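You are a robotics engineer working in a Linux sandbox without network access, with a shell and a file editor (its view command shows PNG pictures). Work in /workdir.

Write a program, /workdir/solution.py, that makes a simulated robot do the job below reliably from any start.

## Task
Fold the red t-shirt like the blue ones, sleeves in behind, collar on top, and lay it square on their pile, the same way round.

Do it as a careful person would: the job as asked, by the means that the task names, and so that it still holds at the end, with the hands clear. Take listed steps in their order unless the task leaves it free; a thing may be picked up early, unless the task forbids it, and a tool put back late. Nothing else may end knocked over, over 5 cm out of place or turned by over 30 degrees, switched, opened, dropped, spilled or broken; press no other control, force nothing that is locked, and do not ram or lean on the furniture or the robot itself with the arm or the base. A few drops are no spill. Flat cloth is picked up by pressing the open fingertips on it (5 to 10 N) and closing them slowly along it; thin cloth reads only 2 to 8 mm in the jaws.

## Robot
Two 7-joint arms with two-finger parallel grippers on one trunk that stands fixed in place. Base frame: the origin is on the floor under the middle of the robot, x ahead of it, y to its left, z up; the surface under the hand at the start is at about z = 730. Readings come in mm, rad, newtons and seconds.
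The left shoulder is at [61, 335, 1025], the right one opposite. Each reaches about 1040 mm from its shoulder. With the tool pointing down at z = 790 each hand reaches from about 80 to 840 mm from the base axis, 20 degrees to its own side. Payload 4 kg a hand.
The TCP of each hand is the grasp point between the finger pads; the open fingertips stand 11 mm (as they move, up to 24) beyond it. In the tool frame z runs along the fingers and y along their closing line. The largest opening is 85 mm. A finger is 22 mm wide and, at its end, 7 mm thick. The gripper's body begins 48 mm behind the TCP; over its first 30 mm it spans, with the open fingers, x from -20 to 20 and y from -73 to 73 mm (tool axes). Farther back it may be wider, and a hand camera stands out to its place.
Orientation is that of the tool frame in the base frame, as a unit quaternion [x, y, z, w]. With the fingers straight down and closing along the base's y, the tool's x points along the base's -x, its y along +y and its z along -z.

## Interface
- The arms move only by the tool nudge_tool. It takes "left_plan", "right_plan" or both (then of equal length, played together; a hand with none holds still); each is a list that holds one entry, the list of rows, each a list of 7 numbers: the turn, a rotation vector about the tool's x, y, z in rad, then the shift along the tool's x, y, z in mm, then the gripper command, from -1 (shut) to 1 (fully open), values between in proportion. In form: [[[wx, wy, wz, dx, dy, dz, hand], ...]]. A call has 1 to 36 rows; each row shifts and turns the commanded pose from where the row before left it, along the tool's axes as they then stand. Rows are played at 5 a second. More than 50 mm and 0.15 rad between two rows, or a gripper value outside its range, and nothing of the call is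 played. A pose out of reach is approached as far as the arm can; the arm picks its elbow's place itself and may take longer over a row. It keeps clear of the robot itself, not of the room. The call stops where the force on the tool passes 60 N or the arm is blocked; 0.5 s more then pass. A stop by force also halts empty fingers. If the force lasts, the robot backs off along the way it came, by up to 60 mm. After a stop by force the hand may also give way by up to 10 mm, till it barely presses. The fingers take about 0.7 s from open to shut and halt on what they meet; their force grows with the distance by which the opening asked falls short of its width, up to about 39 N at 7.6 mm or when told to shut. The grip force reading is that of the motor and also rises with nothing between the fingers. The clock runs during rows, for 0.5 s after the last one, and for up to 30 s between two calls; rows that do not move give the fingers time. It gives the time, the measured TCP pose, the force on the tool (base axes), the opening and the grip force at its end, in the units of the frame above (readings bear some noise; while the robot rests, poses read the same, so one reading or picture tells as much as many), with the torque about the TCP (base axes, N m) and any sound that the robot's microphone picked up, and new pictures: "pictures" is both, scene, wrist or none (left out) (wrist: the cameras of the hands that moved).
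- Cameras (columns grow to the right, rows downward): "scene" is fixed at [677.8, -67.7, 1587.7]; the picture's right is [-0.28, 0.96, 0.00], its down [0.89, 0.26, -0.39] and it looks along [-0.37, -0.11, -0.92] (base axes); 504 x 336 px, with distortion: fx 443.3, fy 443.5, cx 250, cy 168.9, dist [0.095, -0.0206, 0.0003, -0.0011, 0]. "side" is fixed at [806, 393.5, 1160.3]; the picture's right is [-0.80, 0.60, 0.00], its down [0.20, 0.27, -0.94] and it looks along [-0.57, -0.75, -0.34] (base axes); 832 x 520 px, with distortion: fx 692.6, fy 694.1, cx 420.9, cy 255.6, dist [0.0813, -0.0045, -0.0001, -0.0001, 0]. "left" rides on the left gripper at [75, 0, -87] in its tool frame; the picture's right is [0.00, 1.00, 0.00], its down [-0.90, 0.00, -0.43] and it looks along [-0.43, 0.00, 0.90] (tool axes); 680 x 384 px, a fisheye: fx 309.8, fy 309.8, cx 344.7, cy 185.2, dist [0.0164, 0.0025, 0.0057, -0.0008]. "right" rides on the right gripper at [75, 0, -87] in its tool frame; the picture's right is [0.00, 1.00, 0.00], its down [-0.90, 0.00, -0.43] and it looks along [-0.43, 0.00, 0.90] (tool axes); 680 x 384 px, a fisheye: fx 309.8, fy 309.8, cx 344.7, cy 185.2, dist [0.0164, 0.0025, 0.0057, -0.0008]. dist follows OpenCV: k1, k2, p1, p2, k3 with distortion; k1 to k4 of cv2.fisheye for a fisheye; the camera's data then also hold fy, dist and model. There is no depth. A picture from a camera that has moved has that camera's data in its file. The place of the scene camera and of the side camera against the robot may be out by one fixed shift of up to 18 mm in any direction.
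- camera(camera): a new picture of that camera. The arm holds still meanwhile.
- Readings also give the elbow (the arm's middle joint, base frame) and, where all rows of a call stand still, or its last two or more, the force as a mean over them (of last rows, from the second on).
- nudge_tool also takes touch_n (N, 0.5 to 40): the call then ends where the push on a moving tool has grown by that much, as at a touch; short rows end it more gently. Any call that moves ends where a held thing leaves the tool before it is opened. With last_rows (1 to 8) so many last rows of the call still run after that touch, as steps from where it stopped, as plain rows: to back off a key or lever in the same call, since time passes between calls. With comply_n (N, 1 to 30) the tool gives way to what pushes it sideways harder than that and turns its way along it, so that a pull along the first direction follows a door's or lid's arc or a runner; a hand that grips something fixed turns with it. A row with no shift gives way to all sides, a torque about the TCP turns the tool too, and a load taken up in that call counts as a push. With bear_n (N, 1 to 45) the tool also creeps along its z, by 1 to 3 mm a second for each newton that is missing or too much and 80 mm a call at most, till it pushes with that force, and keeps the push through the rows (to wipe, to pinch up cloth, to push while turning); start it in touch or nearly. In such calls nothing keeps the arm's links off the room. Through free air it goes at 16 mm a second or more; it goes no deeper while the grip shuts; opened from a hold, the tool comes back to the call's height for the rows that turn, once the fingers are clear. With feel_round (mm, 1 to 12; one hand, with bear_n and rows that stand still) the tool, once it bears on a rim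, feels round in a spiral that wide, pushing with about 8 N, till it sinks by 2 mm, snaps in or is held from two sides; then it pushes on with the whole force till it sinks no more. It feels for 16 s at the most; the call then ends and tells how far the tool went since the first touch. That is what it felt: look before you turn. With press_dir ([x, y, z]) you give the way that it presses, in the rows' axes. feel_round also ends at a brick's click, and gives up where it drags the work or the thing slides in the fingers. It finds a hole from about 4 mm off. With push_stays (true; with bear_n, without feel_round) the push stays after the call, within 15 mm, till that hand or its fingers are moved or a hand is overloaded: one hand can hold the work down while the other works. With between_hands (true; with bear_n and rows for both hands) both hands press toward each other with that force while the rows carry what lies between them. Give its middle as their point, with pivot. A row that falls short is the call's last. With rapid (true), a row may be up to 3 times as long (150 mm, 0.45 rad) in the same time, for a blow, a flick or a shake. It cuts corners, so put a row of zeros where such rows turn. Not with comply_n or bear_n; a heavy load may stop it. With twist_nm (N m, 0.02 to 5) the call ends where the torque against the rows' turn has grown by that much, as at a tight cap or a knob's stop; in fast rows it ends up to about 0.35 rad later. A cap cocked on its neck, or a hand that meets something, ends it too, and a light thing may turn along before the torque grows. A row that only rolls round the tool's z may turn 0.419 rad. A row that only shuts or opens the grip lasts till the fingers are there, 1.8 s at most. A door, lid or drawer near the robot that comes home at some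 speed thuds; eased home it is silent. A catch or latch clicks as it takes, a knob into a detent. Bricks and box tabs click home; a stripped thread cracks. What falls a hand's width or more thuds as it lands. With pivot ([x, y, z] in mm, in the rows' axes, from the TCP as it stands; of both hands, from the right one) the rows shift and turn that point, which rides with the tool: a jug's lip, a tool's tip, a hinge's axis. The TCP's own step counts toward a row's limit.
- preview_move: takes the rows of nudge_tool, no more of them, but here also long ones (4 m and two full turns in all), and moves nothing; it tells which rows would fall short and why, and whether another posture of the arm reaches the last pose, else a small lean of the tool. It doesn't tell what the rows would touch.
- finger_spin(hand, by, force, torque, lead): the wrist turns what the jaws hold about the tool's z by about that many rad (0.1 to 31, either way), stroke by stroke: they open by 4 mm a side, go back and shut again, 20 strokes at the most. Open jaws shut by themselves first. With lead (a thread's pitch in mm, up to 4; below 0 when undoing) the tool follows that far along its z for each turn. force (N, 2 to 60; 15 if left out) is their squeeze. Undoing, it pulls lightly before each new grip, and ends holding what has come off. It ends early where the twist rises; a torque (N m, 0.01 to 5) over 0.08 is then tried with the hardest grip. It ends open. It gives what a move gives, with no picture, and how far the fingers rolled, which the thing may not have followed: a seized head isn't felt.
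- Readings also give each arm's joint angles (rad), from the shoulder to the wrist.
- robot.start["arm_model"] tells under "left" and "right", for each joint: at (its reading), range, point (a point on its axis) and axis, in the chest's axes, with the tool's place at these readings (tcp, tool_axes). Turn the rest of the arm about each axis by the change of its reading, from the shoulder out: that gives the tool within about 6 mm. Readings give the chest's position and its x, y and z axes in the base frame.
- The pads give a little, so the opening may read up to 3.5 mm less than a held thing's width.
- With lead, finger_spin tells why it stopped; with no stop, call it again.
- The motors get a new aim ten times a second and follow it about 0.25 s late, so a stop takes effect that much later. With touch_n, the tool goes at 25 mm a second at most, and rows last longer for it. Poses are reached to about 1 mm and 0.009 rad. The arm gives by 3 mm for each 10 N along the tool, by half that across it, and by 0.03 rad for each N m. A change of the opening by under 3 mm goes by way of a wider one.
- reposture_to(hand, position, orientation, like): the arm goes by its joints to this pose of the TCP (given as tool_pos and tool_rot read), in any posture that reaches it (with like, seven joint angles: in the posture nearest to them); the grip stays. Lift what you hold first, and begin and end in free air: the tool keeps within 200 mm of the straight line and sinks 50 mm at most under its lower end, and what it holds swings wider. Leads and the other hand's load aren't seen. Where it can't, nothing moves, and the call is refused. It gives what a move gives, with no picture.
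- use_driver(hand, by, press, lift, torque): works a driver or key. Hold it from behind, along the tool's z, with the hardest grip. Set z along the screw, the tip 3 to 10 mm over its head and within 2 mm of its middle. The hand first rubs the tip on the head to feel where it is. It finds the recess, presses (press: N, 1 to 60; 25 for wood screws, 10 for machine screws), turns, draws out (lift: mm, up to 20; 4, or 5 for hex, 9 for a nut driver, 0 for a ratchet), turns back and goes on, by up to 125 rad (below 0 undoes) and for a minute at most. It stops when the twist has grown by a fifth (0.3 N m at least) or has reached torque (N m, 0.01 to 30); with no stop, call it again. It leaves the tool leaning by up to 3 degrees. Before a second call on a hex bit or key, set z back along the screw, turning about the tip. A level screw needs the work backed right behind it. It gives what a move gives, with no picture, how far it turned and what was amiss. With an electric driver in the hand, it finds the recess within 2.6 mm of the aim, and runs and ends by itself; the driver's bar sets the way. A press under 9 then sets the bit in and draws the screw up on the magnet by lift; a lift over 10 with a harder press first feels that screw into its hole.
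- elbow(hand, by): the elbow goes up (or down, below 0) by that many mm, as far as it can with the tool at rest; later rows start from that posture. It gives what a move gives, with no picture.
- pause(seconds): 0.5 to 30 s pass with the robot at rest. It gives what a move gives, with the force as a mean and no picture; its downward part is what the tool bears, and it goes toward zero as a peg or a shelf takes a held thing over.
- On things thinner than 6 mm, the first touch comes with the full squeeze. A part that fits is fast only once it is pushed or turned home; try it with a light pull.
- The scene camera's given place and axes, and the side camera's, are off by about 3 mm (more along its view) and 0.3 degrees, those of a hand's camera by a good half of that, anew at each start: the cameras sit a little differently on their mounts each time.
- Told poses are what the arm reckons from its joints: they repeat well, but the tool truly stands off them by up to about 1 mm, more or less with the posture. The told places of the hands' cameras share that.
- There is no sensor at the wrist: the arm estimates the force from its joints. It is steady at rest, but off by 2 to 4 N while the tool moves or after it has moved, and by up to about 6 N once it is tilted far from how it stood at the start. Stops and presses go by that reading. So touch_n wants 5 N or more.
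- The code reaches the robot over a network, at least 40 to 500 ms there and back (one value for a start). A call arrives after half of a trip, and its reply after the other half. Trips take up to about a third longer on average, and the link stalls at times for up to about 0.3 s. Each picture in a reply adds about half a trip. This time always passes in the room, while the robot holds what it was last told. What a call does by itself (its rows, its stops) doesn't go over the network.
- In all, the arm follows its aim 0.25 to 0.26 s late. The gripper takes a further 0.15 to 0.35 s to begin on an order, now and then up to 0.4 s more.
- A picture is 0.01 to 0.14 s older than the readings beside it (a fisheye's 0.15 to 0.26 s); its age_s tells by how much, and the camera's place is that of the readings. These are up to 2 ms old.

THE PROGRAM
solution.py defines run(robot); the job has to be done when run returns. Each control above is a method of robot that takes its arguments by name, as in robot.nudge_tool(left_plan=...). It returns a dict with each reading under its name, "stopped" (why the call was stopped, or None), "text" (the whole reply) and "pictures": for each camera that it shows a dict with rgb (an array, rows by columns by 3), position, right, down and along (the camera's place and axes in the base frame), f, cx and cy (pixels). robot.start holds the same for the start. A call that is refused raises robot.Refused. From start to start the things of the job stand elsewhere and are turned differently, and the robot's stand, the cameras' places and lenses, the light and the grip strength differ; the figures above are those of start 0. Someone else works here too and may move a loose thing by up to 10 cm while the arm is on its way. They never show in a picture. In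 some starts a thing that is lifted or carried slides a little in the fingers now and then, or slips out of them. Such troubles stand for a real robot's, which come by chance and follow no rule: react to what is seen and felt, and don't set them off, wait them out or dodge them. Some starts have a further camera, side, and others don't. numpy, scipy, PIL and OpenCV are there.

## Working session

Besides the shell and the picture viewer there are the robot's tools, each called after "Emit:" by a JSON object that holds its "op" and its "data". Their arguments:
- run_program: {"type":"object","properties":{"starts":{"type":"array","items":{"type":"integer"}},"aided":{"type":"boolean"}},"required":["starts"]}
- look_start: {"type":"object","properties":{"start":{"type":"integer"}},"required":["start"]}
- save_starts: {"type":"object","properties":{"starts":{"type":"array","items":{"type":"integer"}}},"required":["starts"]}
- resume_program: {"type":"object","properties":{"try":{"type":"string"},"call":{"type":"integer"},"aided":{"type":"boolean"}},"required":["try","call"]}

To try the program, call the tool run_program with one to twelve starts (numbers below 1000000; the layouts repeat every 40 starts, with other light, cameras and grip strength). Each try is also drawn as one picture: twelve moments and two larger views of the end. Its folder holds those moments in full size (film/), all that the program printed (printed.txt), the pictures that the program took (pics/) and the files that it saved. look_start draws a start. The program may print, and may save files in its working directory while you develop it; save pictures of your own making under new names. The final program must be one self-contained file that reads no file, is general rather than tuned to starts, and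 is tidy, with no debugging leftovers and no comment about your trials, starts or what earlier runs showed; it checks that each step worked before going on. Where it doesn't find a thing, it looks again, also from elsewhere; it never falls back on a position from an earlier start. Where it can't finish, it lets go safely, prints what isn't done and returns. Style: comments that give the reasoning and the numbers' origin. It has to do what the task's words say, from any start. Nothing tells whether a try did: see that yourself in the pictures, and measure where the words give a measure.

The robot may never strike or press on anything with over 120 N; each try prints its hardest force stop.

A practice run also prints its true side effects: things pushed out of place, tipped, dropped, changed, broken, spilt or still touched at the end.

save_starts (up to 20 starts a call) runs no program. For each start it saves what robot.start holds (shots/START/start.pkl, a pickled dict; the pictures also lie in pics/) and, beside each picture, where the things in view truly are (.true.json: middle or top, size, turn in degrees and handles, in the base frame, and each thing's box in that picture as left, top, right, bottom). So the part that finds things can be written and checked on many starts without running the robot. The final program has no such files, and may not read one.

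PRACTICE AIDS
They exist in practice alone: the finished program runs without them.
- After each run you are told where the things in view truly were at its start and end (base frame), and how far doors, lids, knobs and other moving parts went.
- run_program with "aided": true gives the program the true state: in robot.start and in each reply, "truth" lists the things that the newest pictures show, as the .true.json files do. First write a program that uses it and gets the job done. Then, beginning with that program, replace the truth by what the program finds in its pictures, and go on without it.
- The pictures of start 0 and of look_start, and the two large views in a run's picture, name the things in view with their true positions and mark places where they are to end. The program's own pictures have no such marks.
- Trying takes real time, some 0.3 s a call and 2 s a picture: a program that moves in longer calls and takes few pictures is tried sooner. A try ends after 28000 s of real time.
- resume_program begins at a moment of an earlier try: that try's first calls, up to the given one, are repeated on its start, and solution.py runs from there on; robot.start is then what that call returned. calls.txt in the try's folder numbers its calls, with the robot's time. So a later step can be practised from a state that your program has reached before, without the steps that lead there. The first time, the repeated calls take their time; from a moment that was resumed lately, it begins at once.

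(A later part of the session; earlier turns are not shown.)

View /workdir/tmp/a.png

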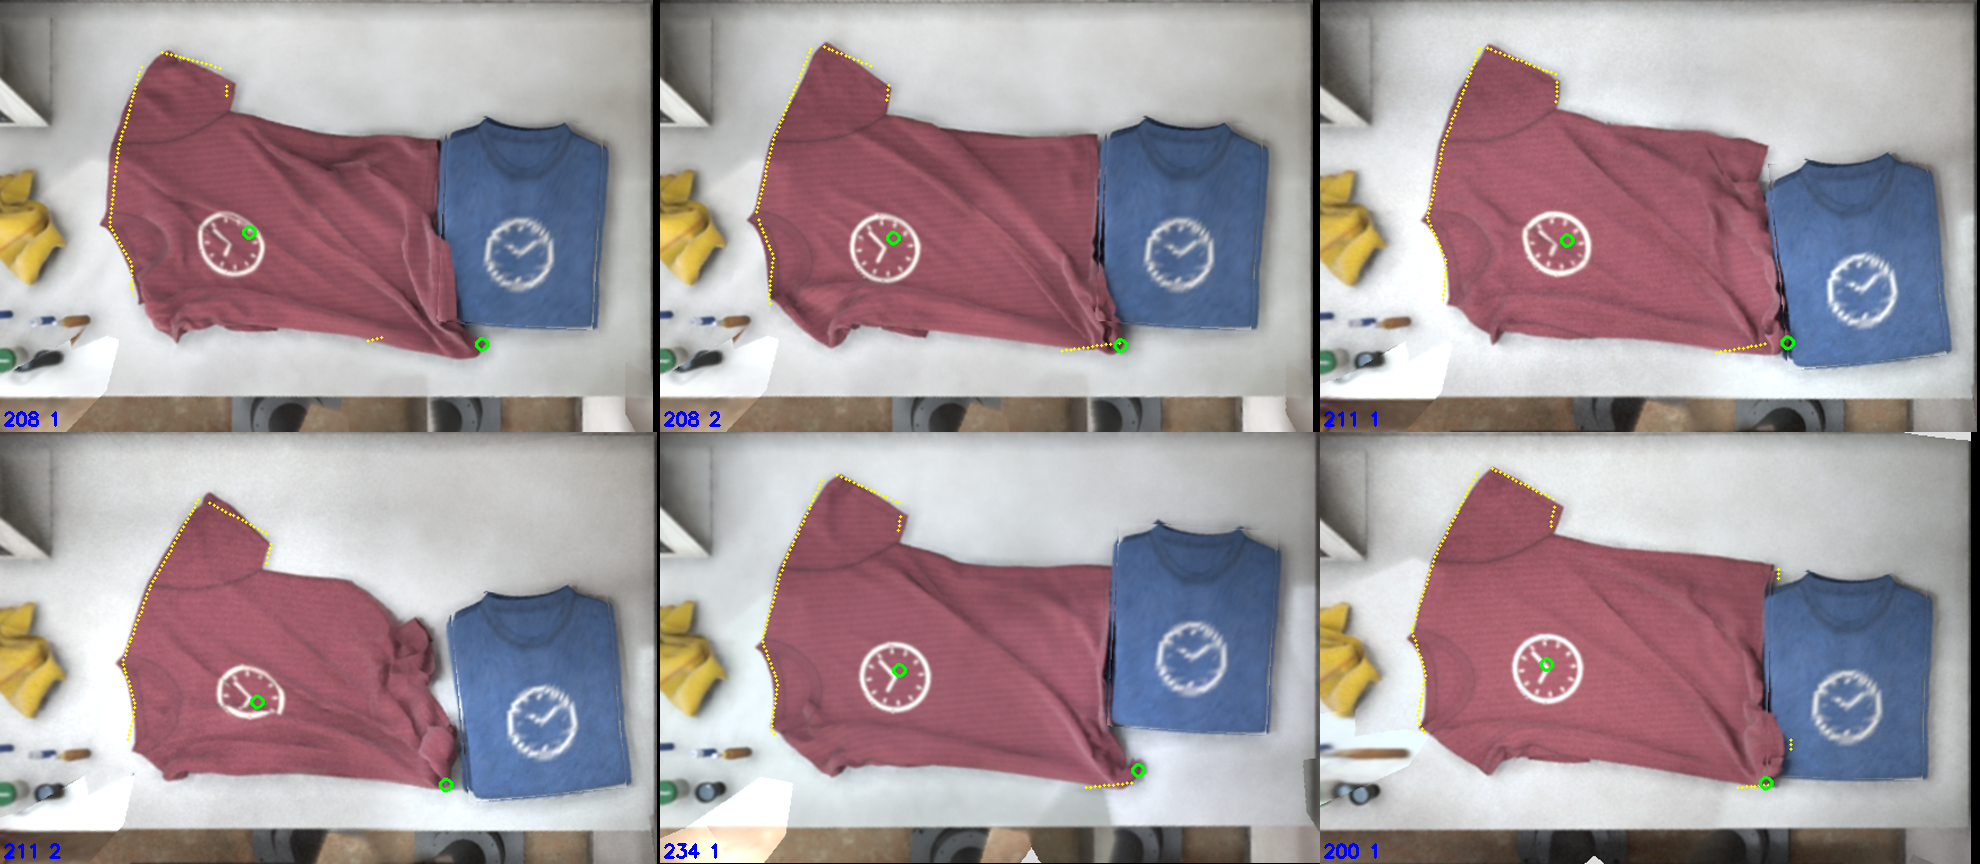

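View /workdir/tmp/b.png

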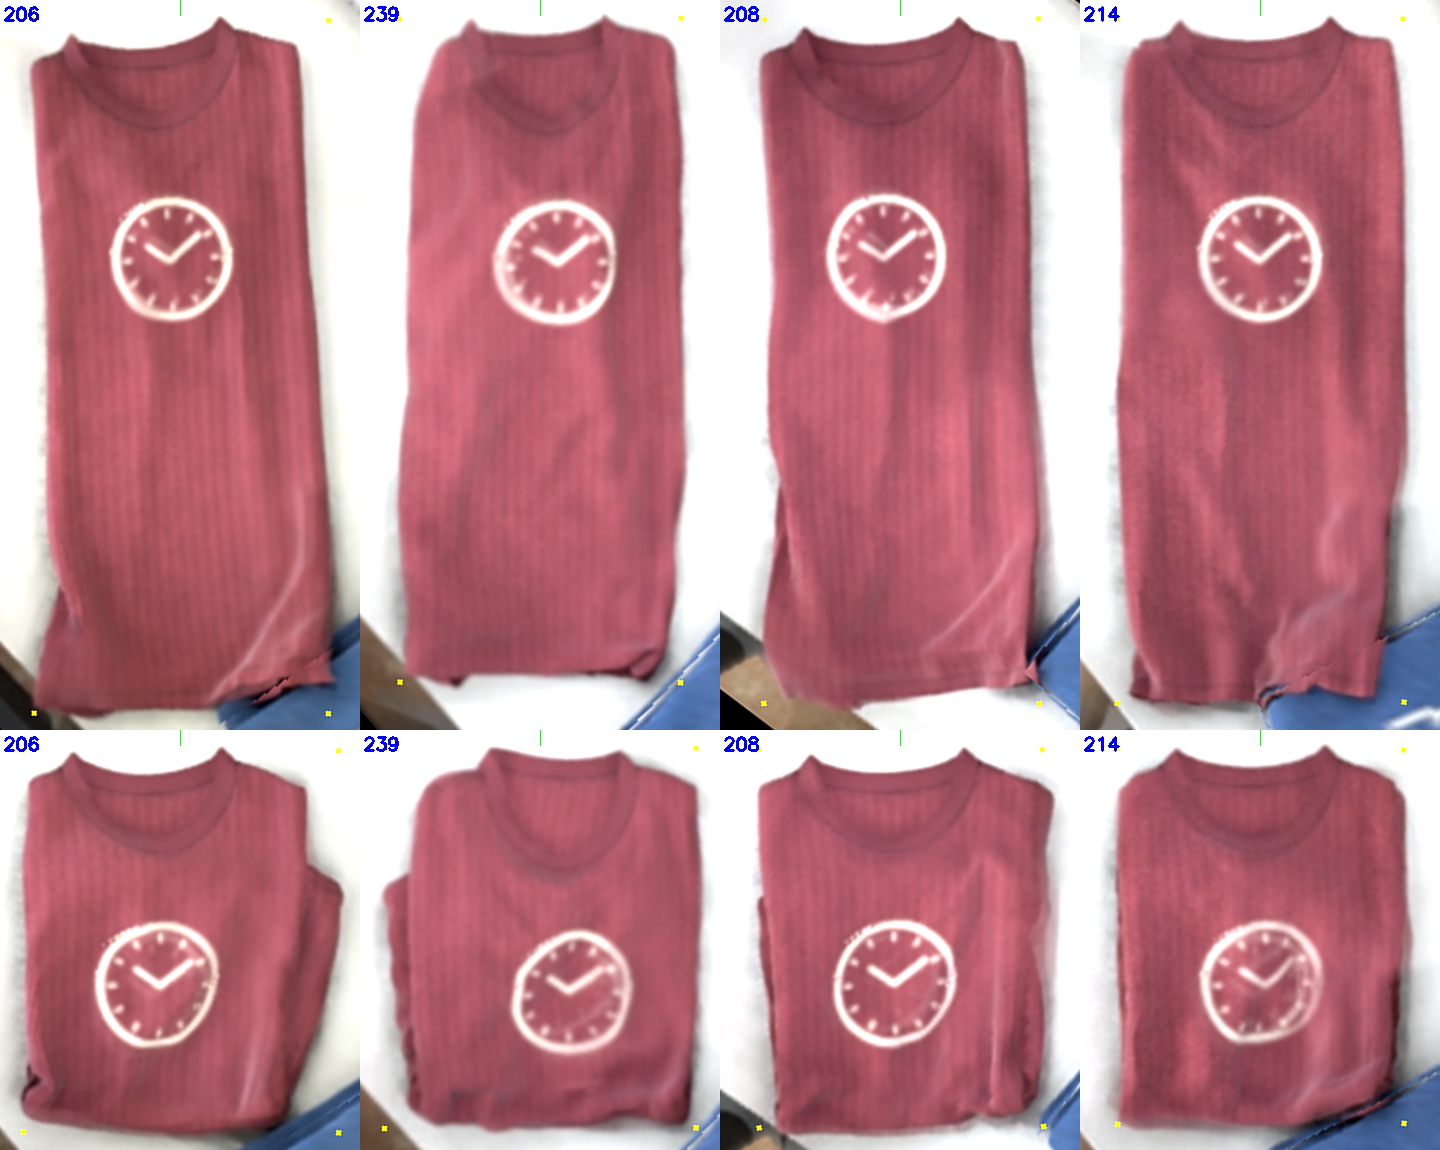

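```bash
cd /workdir; wc -l src/*.py; cat src/a_head.py src/b_arms.py
```

```text
   49 src/a_head.py
  253 src/b_arms.py
  298 src/c_see.py
  184 src/d_shirt.py
  373 src/e_steps.py
  102 src/f_run.py
 1259 total
"""Fold the red t-shirt like the blue ones and lay it on their pile.

Cloth never quite does as told, so the program is a loop: look at the bench, see how far the
shirt has come, and take the one step that fits.

    one side flat, print up  -> fold it lengthwise, sleeves behind
    a neat strip             -> fold it across, hem behind
    a neat packet            -> lay it on the pile
    on the pile              -> draw the end that is most off to its place, or finish
    anything else            -> open it out: hang it by its corners till one side lies flat

Places and directions on the bench are complex numbers, x + iy of the base frame. Heights count
from the bench top. Lengths are in mm and angles in degrees.
"""
from collections import namedtuple

import cv2
import numpy as np
from scipy.optimize import minimize
from scipy.spatial import cKDTree
from scipy.spatial.transform import Rotation
import time  #DEV
_log = open("log.txt", "w"); _t0 = time.time()  #DEV
def note(*a): print(*[np.round(v, 1) if isinstance(v, (float, complex, np.ndarray, np.floating)) else v for v in a], file=_log, flush=True)  #DEV


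class Setback(Exception):
    """A step did not work. The hands let go, and the loop looks again."""


def toward(degrees):
    return np.exp(1j * np.radians(degrees))


def angle(z):
    return np.degrees(np.angle(z))


def unit(z):
    return z / (np.abs(z) + 1e-9)


def xy(z):
    return np.stack([np.real(z), np.imag(z)], -1)


def nearest_turn(degrees, to):
    return to + (degrees - to + 180) % 360 - 180


# ---------------------------------------------------------------------------------------------
# The arms
# ---------------------------------------------------------------------------------------------
HANDS = ("left", "right")
BENCH_Z = 730.0
SHOULDER = {"left": 61 + 335j, "right": 61 - 335j}
SHOULDER_HEIGHT = 1025 - BENCH_Z
UPPER_ARM, FOREARM, WRIST_TO_TIP = 421.0, 314.0, 332.0      # from the robot's arm model
TIP = 22.0                                                  # nearly shut fingertips beyond the TCP
CAMERA = np.array([75.0, 0.0, -87.0 - TIP])                 # from the fingertips, in tool axes
ROLL_RANGE = 145.0                                          # either way from a plain pose, well short of the wrist's stop
OPEN = 85.0
PINCH, DEEP_PINCH = 35.0, 54.0      # openings that raise a ridge of the shirt's two plies, or of a folded one's eight

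# A pose is an array of five: the fingertips' place and height, the way the camera stands out
# from the hand (the fingers close across that), the way and angle by which the fingers lean out
# of the vertical, and the opening.
AT, HEIGHT, ROLL, LEAN, GAP = range(5)


def pose(at, height, roll, lean=0j, gap=0.0):
    return np.array([at, height, roll, lean, gap], complex)


def outward(hand, at):
    return unit(at - SHOULDER[hand])


def plain(hand, at, height, gap=0.0):
    """The arm's easiest pose at a place: the camera on the side away from the shoulder."""
    return pose(at, height, angle(outward(hand, at)), gap=gap)


def tool_frame(p):
    """The TCP's position and the tool's axes at a pose."""
    tilt = Rotation.from_rotvec([p[LEAN].imag, -p[LEAN].real, 0], degrees=True)
    axes = (tilt * Rotation.from_euler("z", p[ROLL].real, degrees=True)).as_matrix() @ np.diag([1.0, -1, -1])
    return np.array([p[AT].real, p[AT].imag, BENCH_Z + p[HEIGHT].real]) - TIP * axes[:, 2], axes


def arm_shape(hand, at, height, lean):
    """Elbow and wrist (from the shoulder) and the fingers' direction, with the elbow straight up."""
    tilt = np.radians(np.abs(lean))
    fingers = np.concatenate([xy(np.sin(tilt) * unit(lean)), -np.cos(tilt)[..., None]], -1)
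    wrist = np.append(xy(at - SHOULDER[hand]), height - SHOULDER_HEIGHT) - WRIST_TO_TIP * fingers
    far = np.linalg.norm(wrist, axis=-1, keepdims=True)
    along = wrist / far
    up = [0, 0, 1] - along * along[..., 2:]
    part = (far ** 2 + UPPER_ARM ** 2 - FOREARM ** 2) / (2 * far)
    rise = np.sqrt(np.maximum(UPPER_ARM ** 2 - part ** 2, 0))
    return part * along + rise * up / np.linalg.norm(up, axis=-1, keepdims=True), wrist, fingers


def in_reach(hand, at, height, lean):
    """Keeps 20 mm short of the stretched arm, and some degrees short of the elbow's and wrist's stops."""
    elbow, wrist, fingers = arm_shape(hand, at, height, np.asarray(lean))
    far = np.linalg.norm(wrist, axis=-1)
    bend = np.sum((wrist - elbow) * fingers, axis=-1) / FOREARM
    return (far > 270) & (far < UPPER_ARM + FOREARM - 20) & (bend > np.cos(np.radians(105)))


def lean_needed(hand, at, height, sideways=0.0):
    """The least outward lean with which the hand gets to a place; infinite if none will do."""
    leans = np.arange(-30.0, 125.0, 2.0)
    fine = in_reach(hand, at, height, (leans + 1j * sideways) * outward(hand, at))
    return leans[fine][0] if fine.any() else np.inf


def eye(hand, at, distance):
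    """A pose whose camera looks at a place from as steeply above as the arm can manage."""
    out = outward(hand, at)
    for lean in range(19, 86, 3):
        # The camera looks 25 degrees back. The place is put 6 above the picture's middle: the fingers hide its foot.
        sight = tool_frame(pose(0, 0, 0, (lean - 19) * out))[1][:, 2]
        tips = -distance * sight - tool_frame(pose(0, 0, angle(out), lean * out))[1] @ CAMERA
        p = pose(at + complex(*tips[:2]), tips[2], angle(out), lean * out, OPEN)
        if in_reach(hand, p[AT], tips[2], p[LEAN]):
            break
    return p


class Arms:
    """Moves the hands through poses, and raises Setback if they don't get there."""

    def __init__(self, robot):
        self.robot, self.reading = robot, robot.start
        self.gap = {h: OPEN if self.opening(h) > 20 else 0.0 for h in HANDS}
        self.pinched = dict.fromkeys(HANDS, PINCH)
        self.cleared = lambda p: p      # the nearest pose that is clear of the room, once that is known

    def opening(self, hand):
        return self.reading[hand + "_opening"]

    def holds(self, hand):
        """Cloth reads 2 to 8 mm in the jaws, and empty jaws read 0."""
        return self.gap[hand] == 0 and self.opening(hand) > 0.8

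    def frame(self, hand):
        return (np.array(self.reading[hand + "_tool_pos"], float),
                Rotation.from_quat(self.reading[hand + "_tool_rot"]).as_matrix())

    def pose(self, hand, up=0.0, gap=None):
        """The hand's present pose, or that pose raised or with another opening."""
        tcp, axes = self.frame(hand)
        tips = tcp + TIP * axes[:, 2]
        at = complex(*tips[:2])
        lean = np.degrees(np.arccos(np.clip(-axes[2, 2], -1, 1))) * unit(complex(*axes[:2, 2]))
        side = tool_frame(pose(0, 0, 0, lean))[1].T @ axes[:, 0]
        roll = nearest_turn(-angle(complex(*side[:2])), angle(outward(hand, at)))
        return pose(at, tips[2] - BENCH_Z + up, roll, lean, self.gap[hand] if gap is None else gap)

    def call(self, control, **arguments):
        try:
            self.reading = getattr(self.robot, control)(**arguments)
        except self.robot.Refused as why:
            raise Setback(f"{control} was refused: {why}")
        self.info(control)  #DEV
        if self.reading["stopped"]:
            raise Setback(f"a move was stopped: {self.reading['stopped']}")
    def info(self, tag):  #DEV
        r = self.reading; self.n = getattr(self, "n", 0) + 1  #DEV
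        note(f"  #{self.n} {tag[:5]} t={r['time']} real={time.time()-_t0:.0f}", *[f"{h[0].upper()}({p[AT].real:.0f},{p[AT].imag:.0f},{p[HEIGHT].real:.0f}) r{p[ROLL].real:.0f} l{abs(p[LEAN]):.0f} o{r[h+'_opening']} F{np.linalg.norm(r[h+'_ft_force']):.0f} sw{self.swing(h):.0f}" for h in HANDS for p in [self.pose(h)]], f"ey{r['right_elbow'][1]:.0f}")  #DEV
        for l in r["text"].split("\n"):  #DEV
            if not l.split(":")[0].strip().endswith(("time", "_pos", "_rot", "_force", "_torque", "_opening", " angles", "_elbow", "tool's z of", "chest position", "mean force", "chest axes", "taken")): note("     >", l[:240])  #DEV
        for t in r.get("truth") or []:  #DEV
            if "red t" in t["name"] and r.get("pictures"): note("     truth", np.array(t["own_corners"] + [t["neck"]], int).tolist(), t["lies_open"], t["top_z"])  #DEV

    def move(self, *legs, step=45.0, settle=0, **options):
        """Go through legs, each a pose by hand, in rows of `step` mm, then stand for `settle` rows."""
        hands = [h for h in HANDS if any(h in leg for leg in legs)]
        path = [np.array([self.pose(h) for h in hands])]
        for leg in legs:
            goal = np.array([leg.get(h, p) for h, p in zip(hands, path[-1])])
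            change = np.abs(goal - path[-1])
            rows = max(1, np.hypot(change[:, AT], change[:, HEIGHT]).max() / leg.get("step", step),
                       change[:, ROLL].max() / 7)
            path += list(np.linspace(path[-1], goal, int(np.ceil(rows)) + 1)[1:])
        path = np.array(path)
        for i, hand in enumerate(hands):
            self.lean_to_reach(hand, path[:, i])
            path[1:, i] = [self.cleared(p) for p in path[1:, i]]
        # A row may shift 50 mm and turn 8.6 degrees; longer ones are split.
        fine = []
        for a, b in zip(path, path[1:]):
            change = np.abs(b - a)
            rows = max(1, np.hypot(change[:, AT], change[:, HEIGHT]).max() / 46,
                       np.hypot(change[:, ROLL] + change[:, LEAN] * np.abs(a[:, LEAN]) / 200, change[:, LEAN]).max() / 8.2)
            fine += list(np.linspace(a, b, int(np.ceil(rows)) + 1)[1:])
        self.play(hands, fine + fine[-1:] * settle, **options)

    @staticmethod
    def lean_to_reach(hand, track):
        """Lean a track's poses outward where the arm needs it, beginning early: 4 degrees a row."""
        out = outward(hand, track[:, AT])
        lean = track[:, LEAN] / out
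        need = np.array([lean_needed(hand, p[AT], p[HEIGHT].real, own.imag) for p, own in zip(track, lean)])
        need[0] = min(need[0], lean[0].real)
        if np.isinf(need).any():
            raise Setback(f"the {hand} hand cannot reach that far")
        row = np.arange(len(need))
        need = np.max(need - 4 * np.abs(row[:, None] - row), axis=1)
        track[1:, LEAN] += (np.maximum(need - lean.real, 0) * out)[1:]

    def play(self, hands, path, pictures=None, **options):
        """Play one pose by hand and row, 36 rows a call."""
        for first in range(0, len(path), 36):
            part, plans = np.array(path[first:first + 36]), {}
            for i, hand in enumerate(hands):
                (tcp, axes), rows = self.frame(hand), []
                for p in part[:, i]:
                    to, to_axes = tool_frame(p)
                    turn = Rotation.from_matrix(axes.T @ to_axes).as_rotvec()
                    turn *= min(1, 0.149 / (np.linalg.norm(turn) + 1e-9))
                    grip = np.clip(2 * p[GAP].real / OPEN - 1, -1, 1)
                    rows.append([float(v) for v in (*turn, *axes.T @ (to - tcp), grip)])
                    tcp, axes = to, axes @ Rotation.from_rotvec(turn).as_matrix()
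                plans[hand + "_plan"] = [rows]
                self.gap[hand] = part[-1, i, GAP].real
            if pictures and first + 36 >= len(path):
                plans["pictures"] = pictures
            self.call("nudge_tool", **plans, **options)
            # A row that falls short ends the call without a stop, so compare the poses.
            for hand, p in zip(hands, part[-1]):
                if "bear_n" not in options and np.linalg.norm(self.frame(hand)[0] - tool_frame(p)[0]) > 25:
                    raise Setback(f"the {hand} hand did not get to its place")

    def swing(self, hand):
        """By how many mm the elbow stands off its place straight up."""
        p = self.pose(hand)
        upright = arm_shape(hand, p[AT], p[HEIGHT].real, np.asarray(p[LEAN]))[0]
        shoulder = np.append(xy(SHOULDER[hand]), BENCH_Z + SHOULDER_HEIGHT)
        return np.linalg.norm(self.reading[hand + "_elbow"] - shoulder - upright)

    def stand_upright(self, hand, p):
        """Go to a pose by the joints, elbow straight up: so it is clear of the wall and the other arm."""
        elbow, wrist, fingers = arm_shape(hand, p[AT], p[HEIGHT].real, np.asarray(p[LEAN]))
        upper, fore = elbow / UPPER_ARM, (wrist - elbow) / FOREARM
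        base = np.arctan2(wrist[1], wrist[0]) * (-1 if hand == "left" else 1)
        bends = np.arccos(np.clip([upper[2], upper @ fore, fore @ fingers], -1, 1))
        tcp, axes = tool_frame(p)
        self.call("reposture_to", hand=hand, position=tcp.tolist(),
                  orientation=Rotation.from_matrix(axes).as_quat().tolist(),
                  like=[float(v) for v in (base, bends[0], 0, bends[1], 0, bends[2], 0)])

    def look(self, poses):
        """Pictures from the hands' cameras at these poses, taken at rest."""
        self.move(poses, settle=2, pictures="wrist")
        return [self.reading["pictures"][h] for h in poses]

    def pinch(self, spots, others=None, width=PINCH):
        """Pinch up the cloth at a pose by hand: press the open fingertips on it and shut them slowly."""
        hands = [h for h in HANDS if h in spots]
        self.pinched.update(dict.fromkeys(hands, width))

        def over(height):
            return {h: p + pose(0, height, 0, gap=width) for h, p in spots.items()}
        self.move({**(others or {}), **over(150)}, over(15), settle=1)
        # Under bear_n the hands sink by themselves, 3 mm a row or more, till they press.
        sinking = round(max((self.pose(h) - spots[h])[HEIGHT].real for h in hands) / 3)
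        path = []
        for row, gap in enumerate([width] * sinking + list(np.linspace(width, 0, round(width / 6) + 1)[1:]) + [0, 0]):
            # Rows that only shut the grip would hurry it; a wiggle of under a millimetre keeps them slow.
            wiggle = 0.7 * (-1) ** row * (row >= sinking)
            path.append([p + pose(wiggle * toward(p[ROLL].real), 0, 0) for p in (self.pose(h, gap=gap) for h in hands)])
        self.play(hands, path, bear_n=8)
        self.check_hold(*hands)

    def tighten(self, step=8, most=100, anchor=None):
        """Draw the hands apart, step by step, till the cloth between them pulls; give their distance then."""
        poses = [self.pose(h) for h in HANDS]
        line, pulls = poses[0][AT] - poses[1][AT], []
        shares = (0, -1) if anchor == "left" else (0.5, -0.5)
        for spread in np.arange(0, max(most - step, 1), step) + step:
            self.move({h: p + pose(end * spread * unit(line), 0, 0) for h, p, end in zip(HANDS, poses, shares)}, settle=3)
            self.check_hold(*HANDS)
            force = np.subtract(self.reading["right_ft_force"], self.reading["left_ft_force"])
            pulls.append((complex(*force[:2]) / unit(line)).real / 2)
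            note("   TIGHT", abs(line) + spread, round(pulls[-1], 2) * 10)  #DEV
            # The readings are offset by some newtons, but alike in all steps; they scatter by about one.
            if pulls[-1] - min(pulls) > 2.8:
                break
        return abs(line) + spread

    def check_hold(self, *hands):
        for hand in hands:
            if not self.holds(hand):
                raise Setback(f"the {hand} hand holds no cloth")

    def release(self, *hands):
        """Open no wider than the pinch, lest the fingers push the cloth, and rise clear of it."""
        self.move(*({h: self.pose(h, up, self.pinched[h] - 3) for h in hands} for up in (0, 130)))
```

```bash
cd /workdir; cat src/d_shirt.py
```

```text
# ---------------------------------------------------------------------------------------------
# The shirt
# ---------------------------------------------------------------------------------------------
# Half of its outline, measured on the shirt lying flat, in its own frame: the real part runs up
# to the top of the shoulders, the imaginary part out from the middle line. Each name is that of
# the edge which begins at the point.
OUTLINE = [("hem", -655 + 0j), ("side", -655 + 240j), ("armpit", -258 + 240j), ("cuff", -270 + 289j),
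           ("sleeve", -145 + 363j), ("shoulder", -52 + 207j), ("neck", 78j), (None, -20 + 0j)]
LENGTH, HEM_CORNER, SHOULDER_END = 655.0, -655 + 240j, -52 + 207j
PRINT, PRINT_RADIUS = -235.0, 56.0      # the round print, which only the front has


def outline_samples():
    """Points 8 mm apart round the whole outline, their outward normals, and their edges' names."""
    points, normals, names = [], [], []
    for (name, a), (_, b) in zip(OUTLINE, OUTLINE[1:]):
        count = round(abs(b - a) / 8)
        points += [a + (b - a) * (k + 0.5) / count for k in range(count)]
        normals += [1j * unit(b - a)] * count
        names += [name] * count
    return np.append(points, np.conj(points)), np.append(normals, np.conj(normals)), np.array(names * 2)


POINTS, NORMALS, EDGES = outline_samples()
# Any straight fold looks like the side or the hem, but hardly anything like the notch of the armpit.
WORTH = np.select([np.isin(EDGES, ("side", "hem")), EDGES == "armpit"], [0.5, 3], 1)


def own_points(side):
    """The outline's points, mirrored so that those of the left (1) or right (-1) side have a positive imaginary part."""
    return POINTS if side > 0 else POINTS.conj()


class Match(namedtuple("Match", "origin way gaps")):
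    """The flat shirt's outline laid over a view, with the gap from each of its points to the cloth's rim."""

    @property
    def score(self):
        """One side lying flat from the neck to the hem scores about 115."""
        return WORTH @ np.clip((26 - self.gaps) / 18, 0, 1)

    def at(self, own, side=1):
        """The place of a point of the shirt, on its side to the left (1) or right (-1) of `way`."""
        return self.origin + self.way * (own if side > 0 else np.conj(own))

    def shows(self, side, *edges):
        """The part of these edges that lies about flat."""
        return np.mean(self.gaps[np.isin(EDGES, edges) & (own_points(side).imag > 0)] < 26)

    def shoulder_hold(self, side):
        """The own point, as near the shoulder's end as the edge lies flat, to take this side up by; or None."""
        own = own_points(side)
        edge = np.flatnonzero(np.isin(EDGES, ("sleeve", "shoulder")) & (own.imag > 0))
        flat = edge[np.convolve(self.gaps[edge] < 14, np.ones(7), "same") > 5.5]
        if not flat.size:
            return None
        best = flat[np.argmin(np.abs(own[flat] - SHOULDER_END))] % (len(POINTS) // 2)
        return POINTS[best] - 20 * NORMALS[best]


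class Rim:
    """The cloth's rim in a view. Any part of it may be a fold instead of an edge of the shirt."""

    def __init__(self, view):
        self.view = view
        self.points, self.normals = view.rim()
        self.tree = cKDTree(np.c_[xy(self.points), 25 * xy(self.normals)])

    def fit(self, origin, way, part=True, within=(40, 40, 30, 30, 24, 24, 24)):
        """Draw the outline, or a part of it, onto the rim by least squares, heeding ever nearer points only."""
        for bound in within:
            points, facing = origin + way * POINTS, way * NORMALS
            gaps, nearest = self.tree.query(np.c_[xy(points), 25 * xy(facing)])
            found = (gaps < bound) & part
            if found.sum() < 8:
                break
            points, facing = points[found], facing[found]
            centre = points.mean()
            effect = np.c_[xy(facing), ((points - centre).conj() * facing).imag / 200]
            error = ((self.points[nearest[found]] - points) * facing.conj()).real
            dx, dy, arc = np.linalg.solve(effect.T @ effect + 0.3 * np.eye(3), effect.T @ error)
            turn = np.exp(1j * arc / 200)
            origin, way = centre + (origin - centre) * turn + complex(dx, dy), way * turn
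        return Match(origin, way, gaps)

    def match(self, expected):
        """The whole outline's best fit; one with the collar about toward `expected` is preferred."""
        # Each pair of a rim point and an outline point votes for a turn and a place of the shirt's middle.
        way = self.normals[::4, None] / NORMALS
        middle = self.points[::4, None] - way * (POINTS + LENGTH / 2)
        votes = np.stack([angle(way) / 6, middle.real / 24, middle.imag / 24], -1).reshape(-1, 3).round()
        guesses, counts = np.unique(votes, axis=0, return_counts=True)
        matches = [self.fit(24 * complex(x, y) + toward(6 * turn) * LENGTH / 2, toward(6 * turn))
                   for turn, x, y in guesses[np.argsort(-counts)[:120]]]
        # Crumpled cloth draws in, so little of it lies outside the true outline; and a print shows where that has it.
        cloth = self.view.places[self.view.red][::37]
        mark, shows = self.view.print_on(self.view.red)

        def merit(match):
            own = (cloth - match.origin) / match.way
            nearest = np.abs(own[:, None] - POINTS).argmin(axis=1)
            outside = np.mean(((own - POINTS[nearest]) / NORMALS[nearest]).real > 25)
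            return (match.score - 80 * outside + 25 * (shows > 0.4 and abs(match.at(PRINT) - mark) < 50)
                    + 12 * (abs(angle(match.way / expected)) < 22))
        return max(matches, key=merit)

    def fold_line(self, match, side, fold):
        """Where the line `fold` mm beside the middle line meets the shoulder and the hem; None if they don't lie flat.

        The cloth lies a little drawn in and askew, so each end is measured from the edges next to it.
        """
        collar = np.isin(EDGES, ("neck", "shoulder")) & (own_points(side).imag > 0)
        neck = self.fit(match.origin, match.way, collar, (40, 30, 22, 16, 16))
        outward = 1j * side * match.way
        try:
            upper = self.view.rim_along(neck.at(-120 + 1j * fold, side), neck.way)
            inner = match.at(120 - LENGTH + 1j * fold, side)
            edge = self.view.rim_along(inner, outward)
            # Between the side edge and the line some 14 mm of cloth don't show: they lie in the edge's curve and in ripples.
            lower = self.view.rim_along(edge - outward * (HEM_CORNER.imag - fold - 14), -match.way)
        except Setback:
            return None
        off = (lower - match.at(-LENGTH + 1j * fold, side)) / match.way
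        note("   fold line: neck flat", 100 * np.mean(neck.gaps[collar] < 14), "lower off", off)  #DEV
        flat = np.mean(neck.gaps[collar] < 14) > 0.7 and -45 < off.real < 75 and abs(off.imag) < 60
        return (upper, lower) if flat else None


class Tip(namedtuple("Tip", "at inward")):
    """A tip of the cloth's rim, and the way into the cloth from there."""

    @classmethod
    def of(cls, view, at):
        return cls(at, unit(view.places[view.red & (np.abs(view.places - at) < 30)].mean() - at))

    def within(self, depth):
        return self.at + depth * self.inward


def tips_of(view):
    """The rim's tips: the sharpest first, and of two alike the one nearer the right hand."""
    rim, _ = view.rim()
    # A square corner covers a quarter of a circle round its tip, a straight edge a half.
    cover = cKDTree(xy(view.places[view.red])).query_ball_point(xy(rim), 40, return_length=True) * CELL ** 2 / (np.pi * 40 ** 2)
    tips = []
    for point in rim[np.argsort(cover + 0.0007 * rim.real + 0.0003 * rim.imag)]:
        if all(abs(point - other) > 70 for other in tips):
            tips.append(point)
    return [Tip.of(view, tip) for tip in tips[:12]]


class Folded:
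    """The measures of the red shirt, taken as lying folded with its collar about toward `way`."""

    def __init__(self, view, way):
        cloth = view.places[view.red]
        self.box = box = Box.around(cloth).facing(way)
        mark, self.print_shows = view.print_on(view.red)
        # A pleat or a tucked-in collar shortens the way from the collar to the print.
        self.print_off = box.local(mark) - (box.length / 2 + PRINT)
        # What sticks out pushes a side of the box away from the cloth's edge. The shoulders slope, and don't count.
        own = box.local(cloth)
        rows = [own.imag[np.abs(own.real - x) < 3] for x in np.linspace(15 - box.length / 2, box.length / 2 - 65, 21)]
        columns = [own.real[np.abs(own.imag - y) < 3] for y in np.linspace(-0.4, 0.4, 21) * box.width]
        gaps = ([box.width / 2 - row.max(initial=0) for row in rows], [box.width / 2 + row.min(initial=0) for row in rows],
                [box.length / 2 + column.min(initial=0) for column in columns])
        self.sticks_out = np.median(gaps, axis=1).max()
        note("SEE box", box.middle, angle(box.way), box.length, box.width, "sticks", np.median(gaps, axis=1), "print off", self.print_off, self.print_shows * 100)  #DEV

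    def neat(self, width):
        """Whether it is of about this width, with straight sides and with the print in its place on top."""
        return (self.print_shows > 0.7 and abs(self.print_off.real) < 30 and abs(self.print_off.imag) < 27
                and abs(self.box.width - width) < 26 and self.sticks_out < 18)

    def off_ends(self, outline):
        """How far the corners at the collar end, and those at the fold end, lie off an outline's."""
        return np.abs(xy((self.box.corners() - outline.corners()) / outline.way)).reshape(2, 4).max(axis=1)

    def misfit(self, outline):
        """The worst error, as a part of what is allowed: 25 mm in size and place, and 15 mm sticking out."""
        sizes = abs(self.box.length - outline.length), abs(self.box.width - outline.width)
        return max(*self.off_ends(outline) / 25, *np.divide(sizes, 25), self.sticks_out / 15,
                   abs(self.print_off.real) / 36, abs(self.print_off.imag) / 25, (1 - self.print_shows) / 0.25)
```

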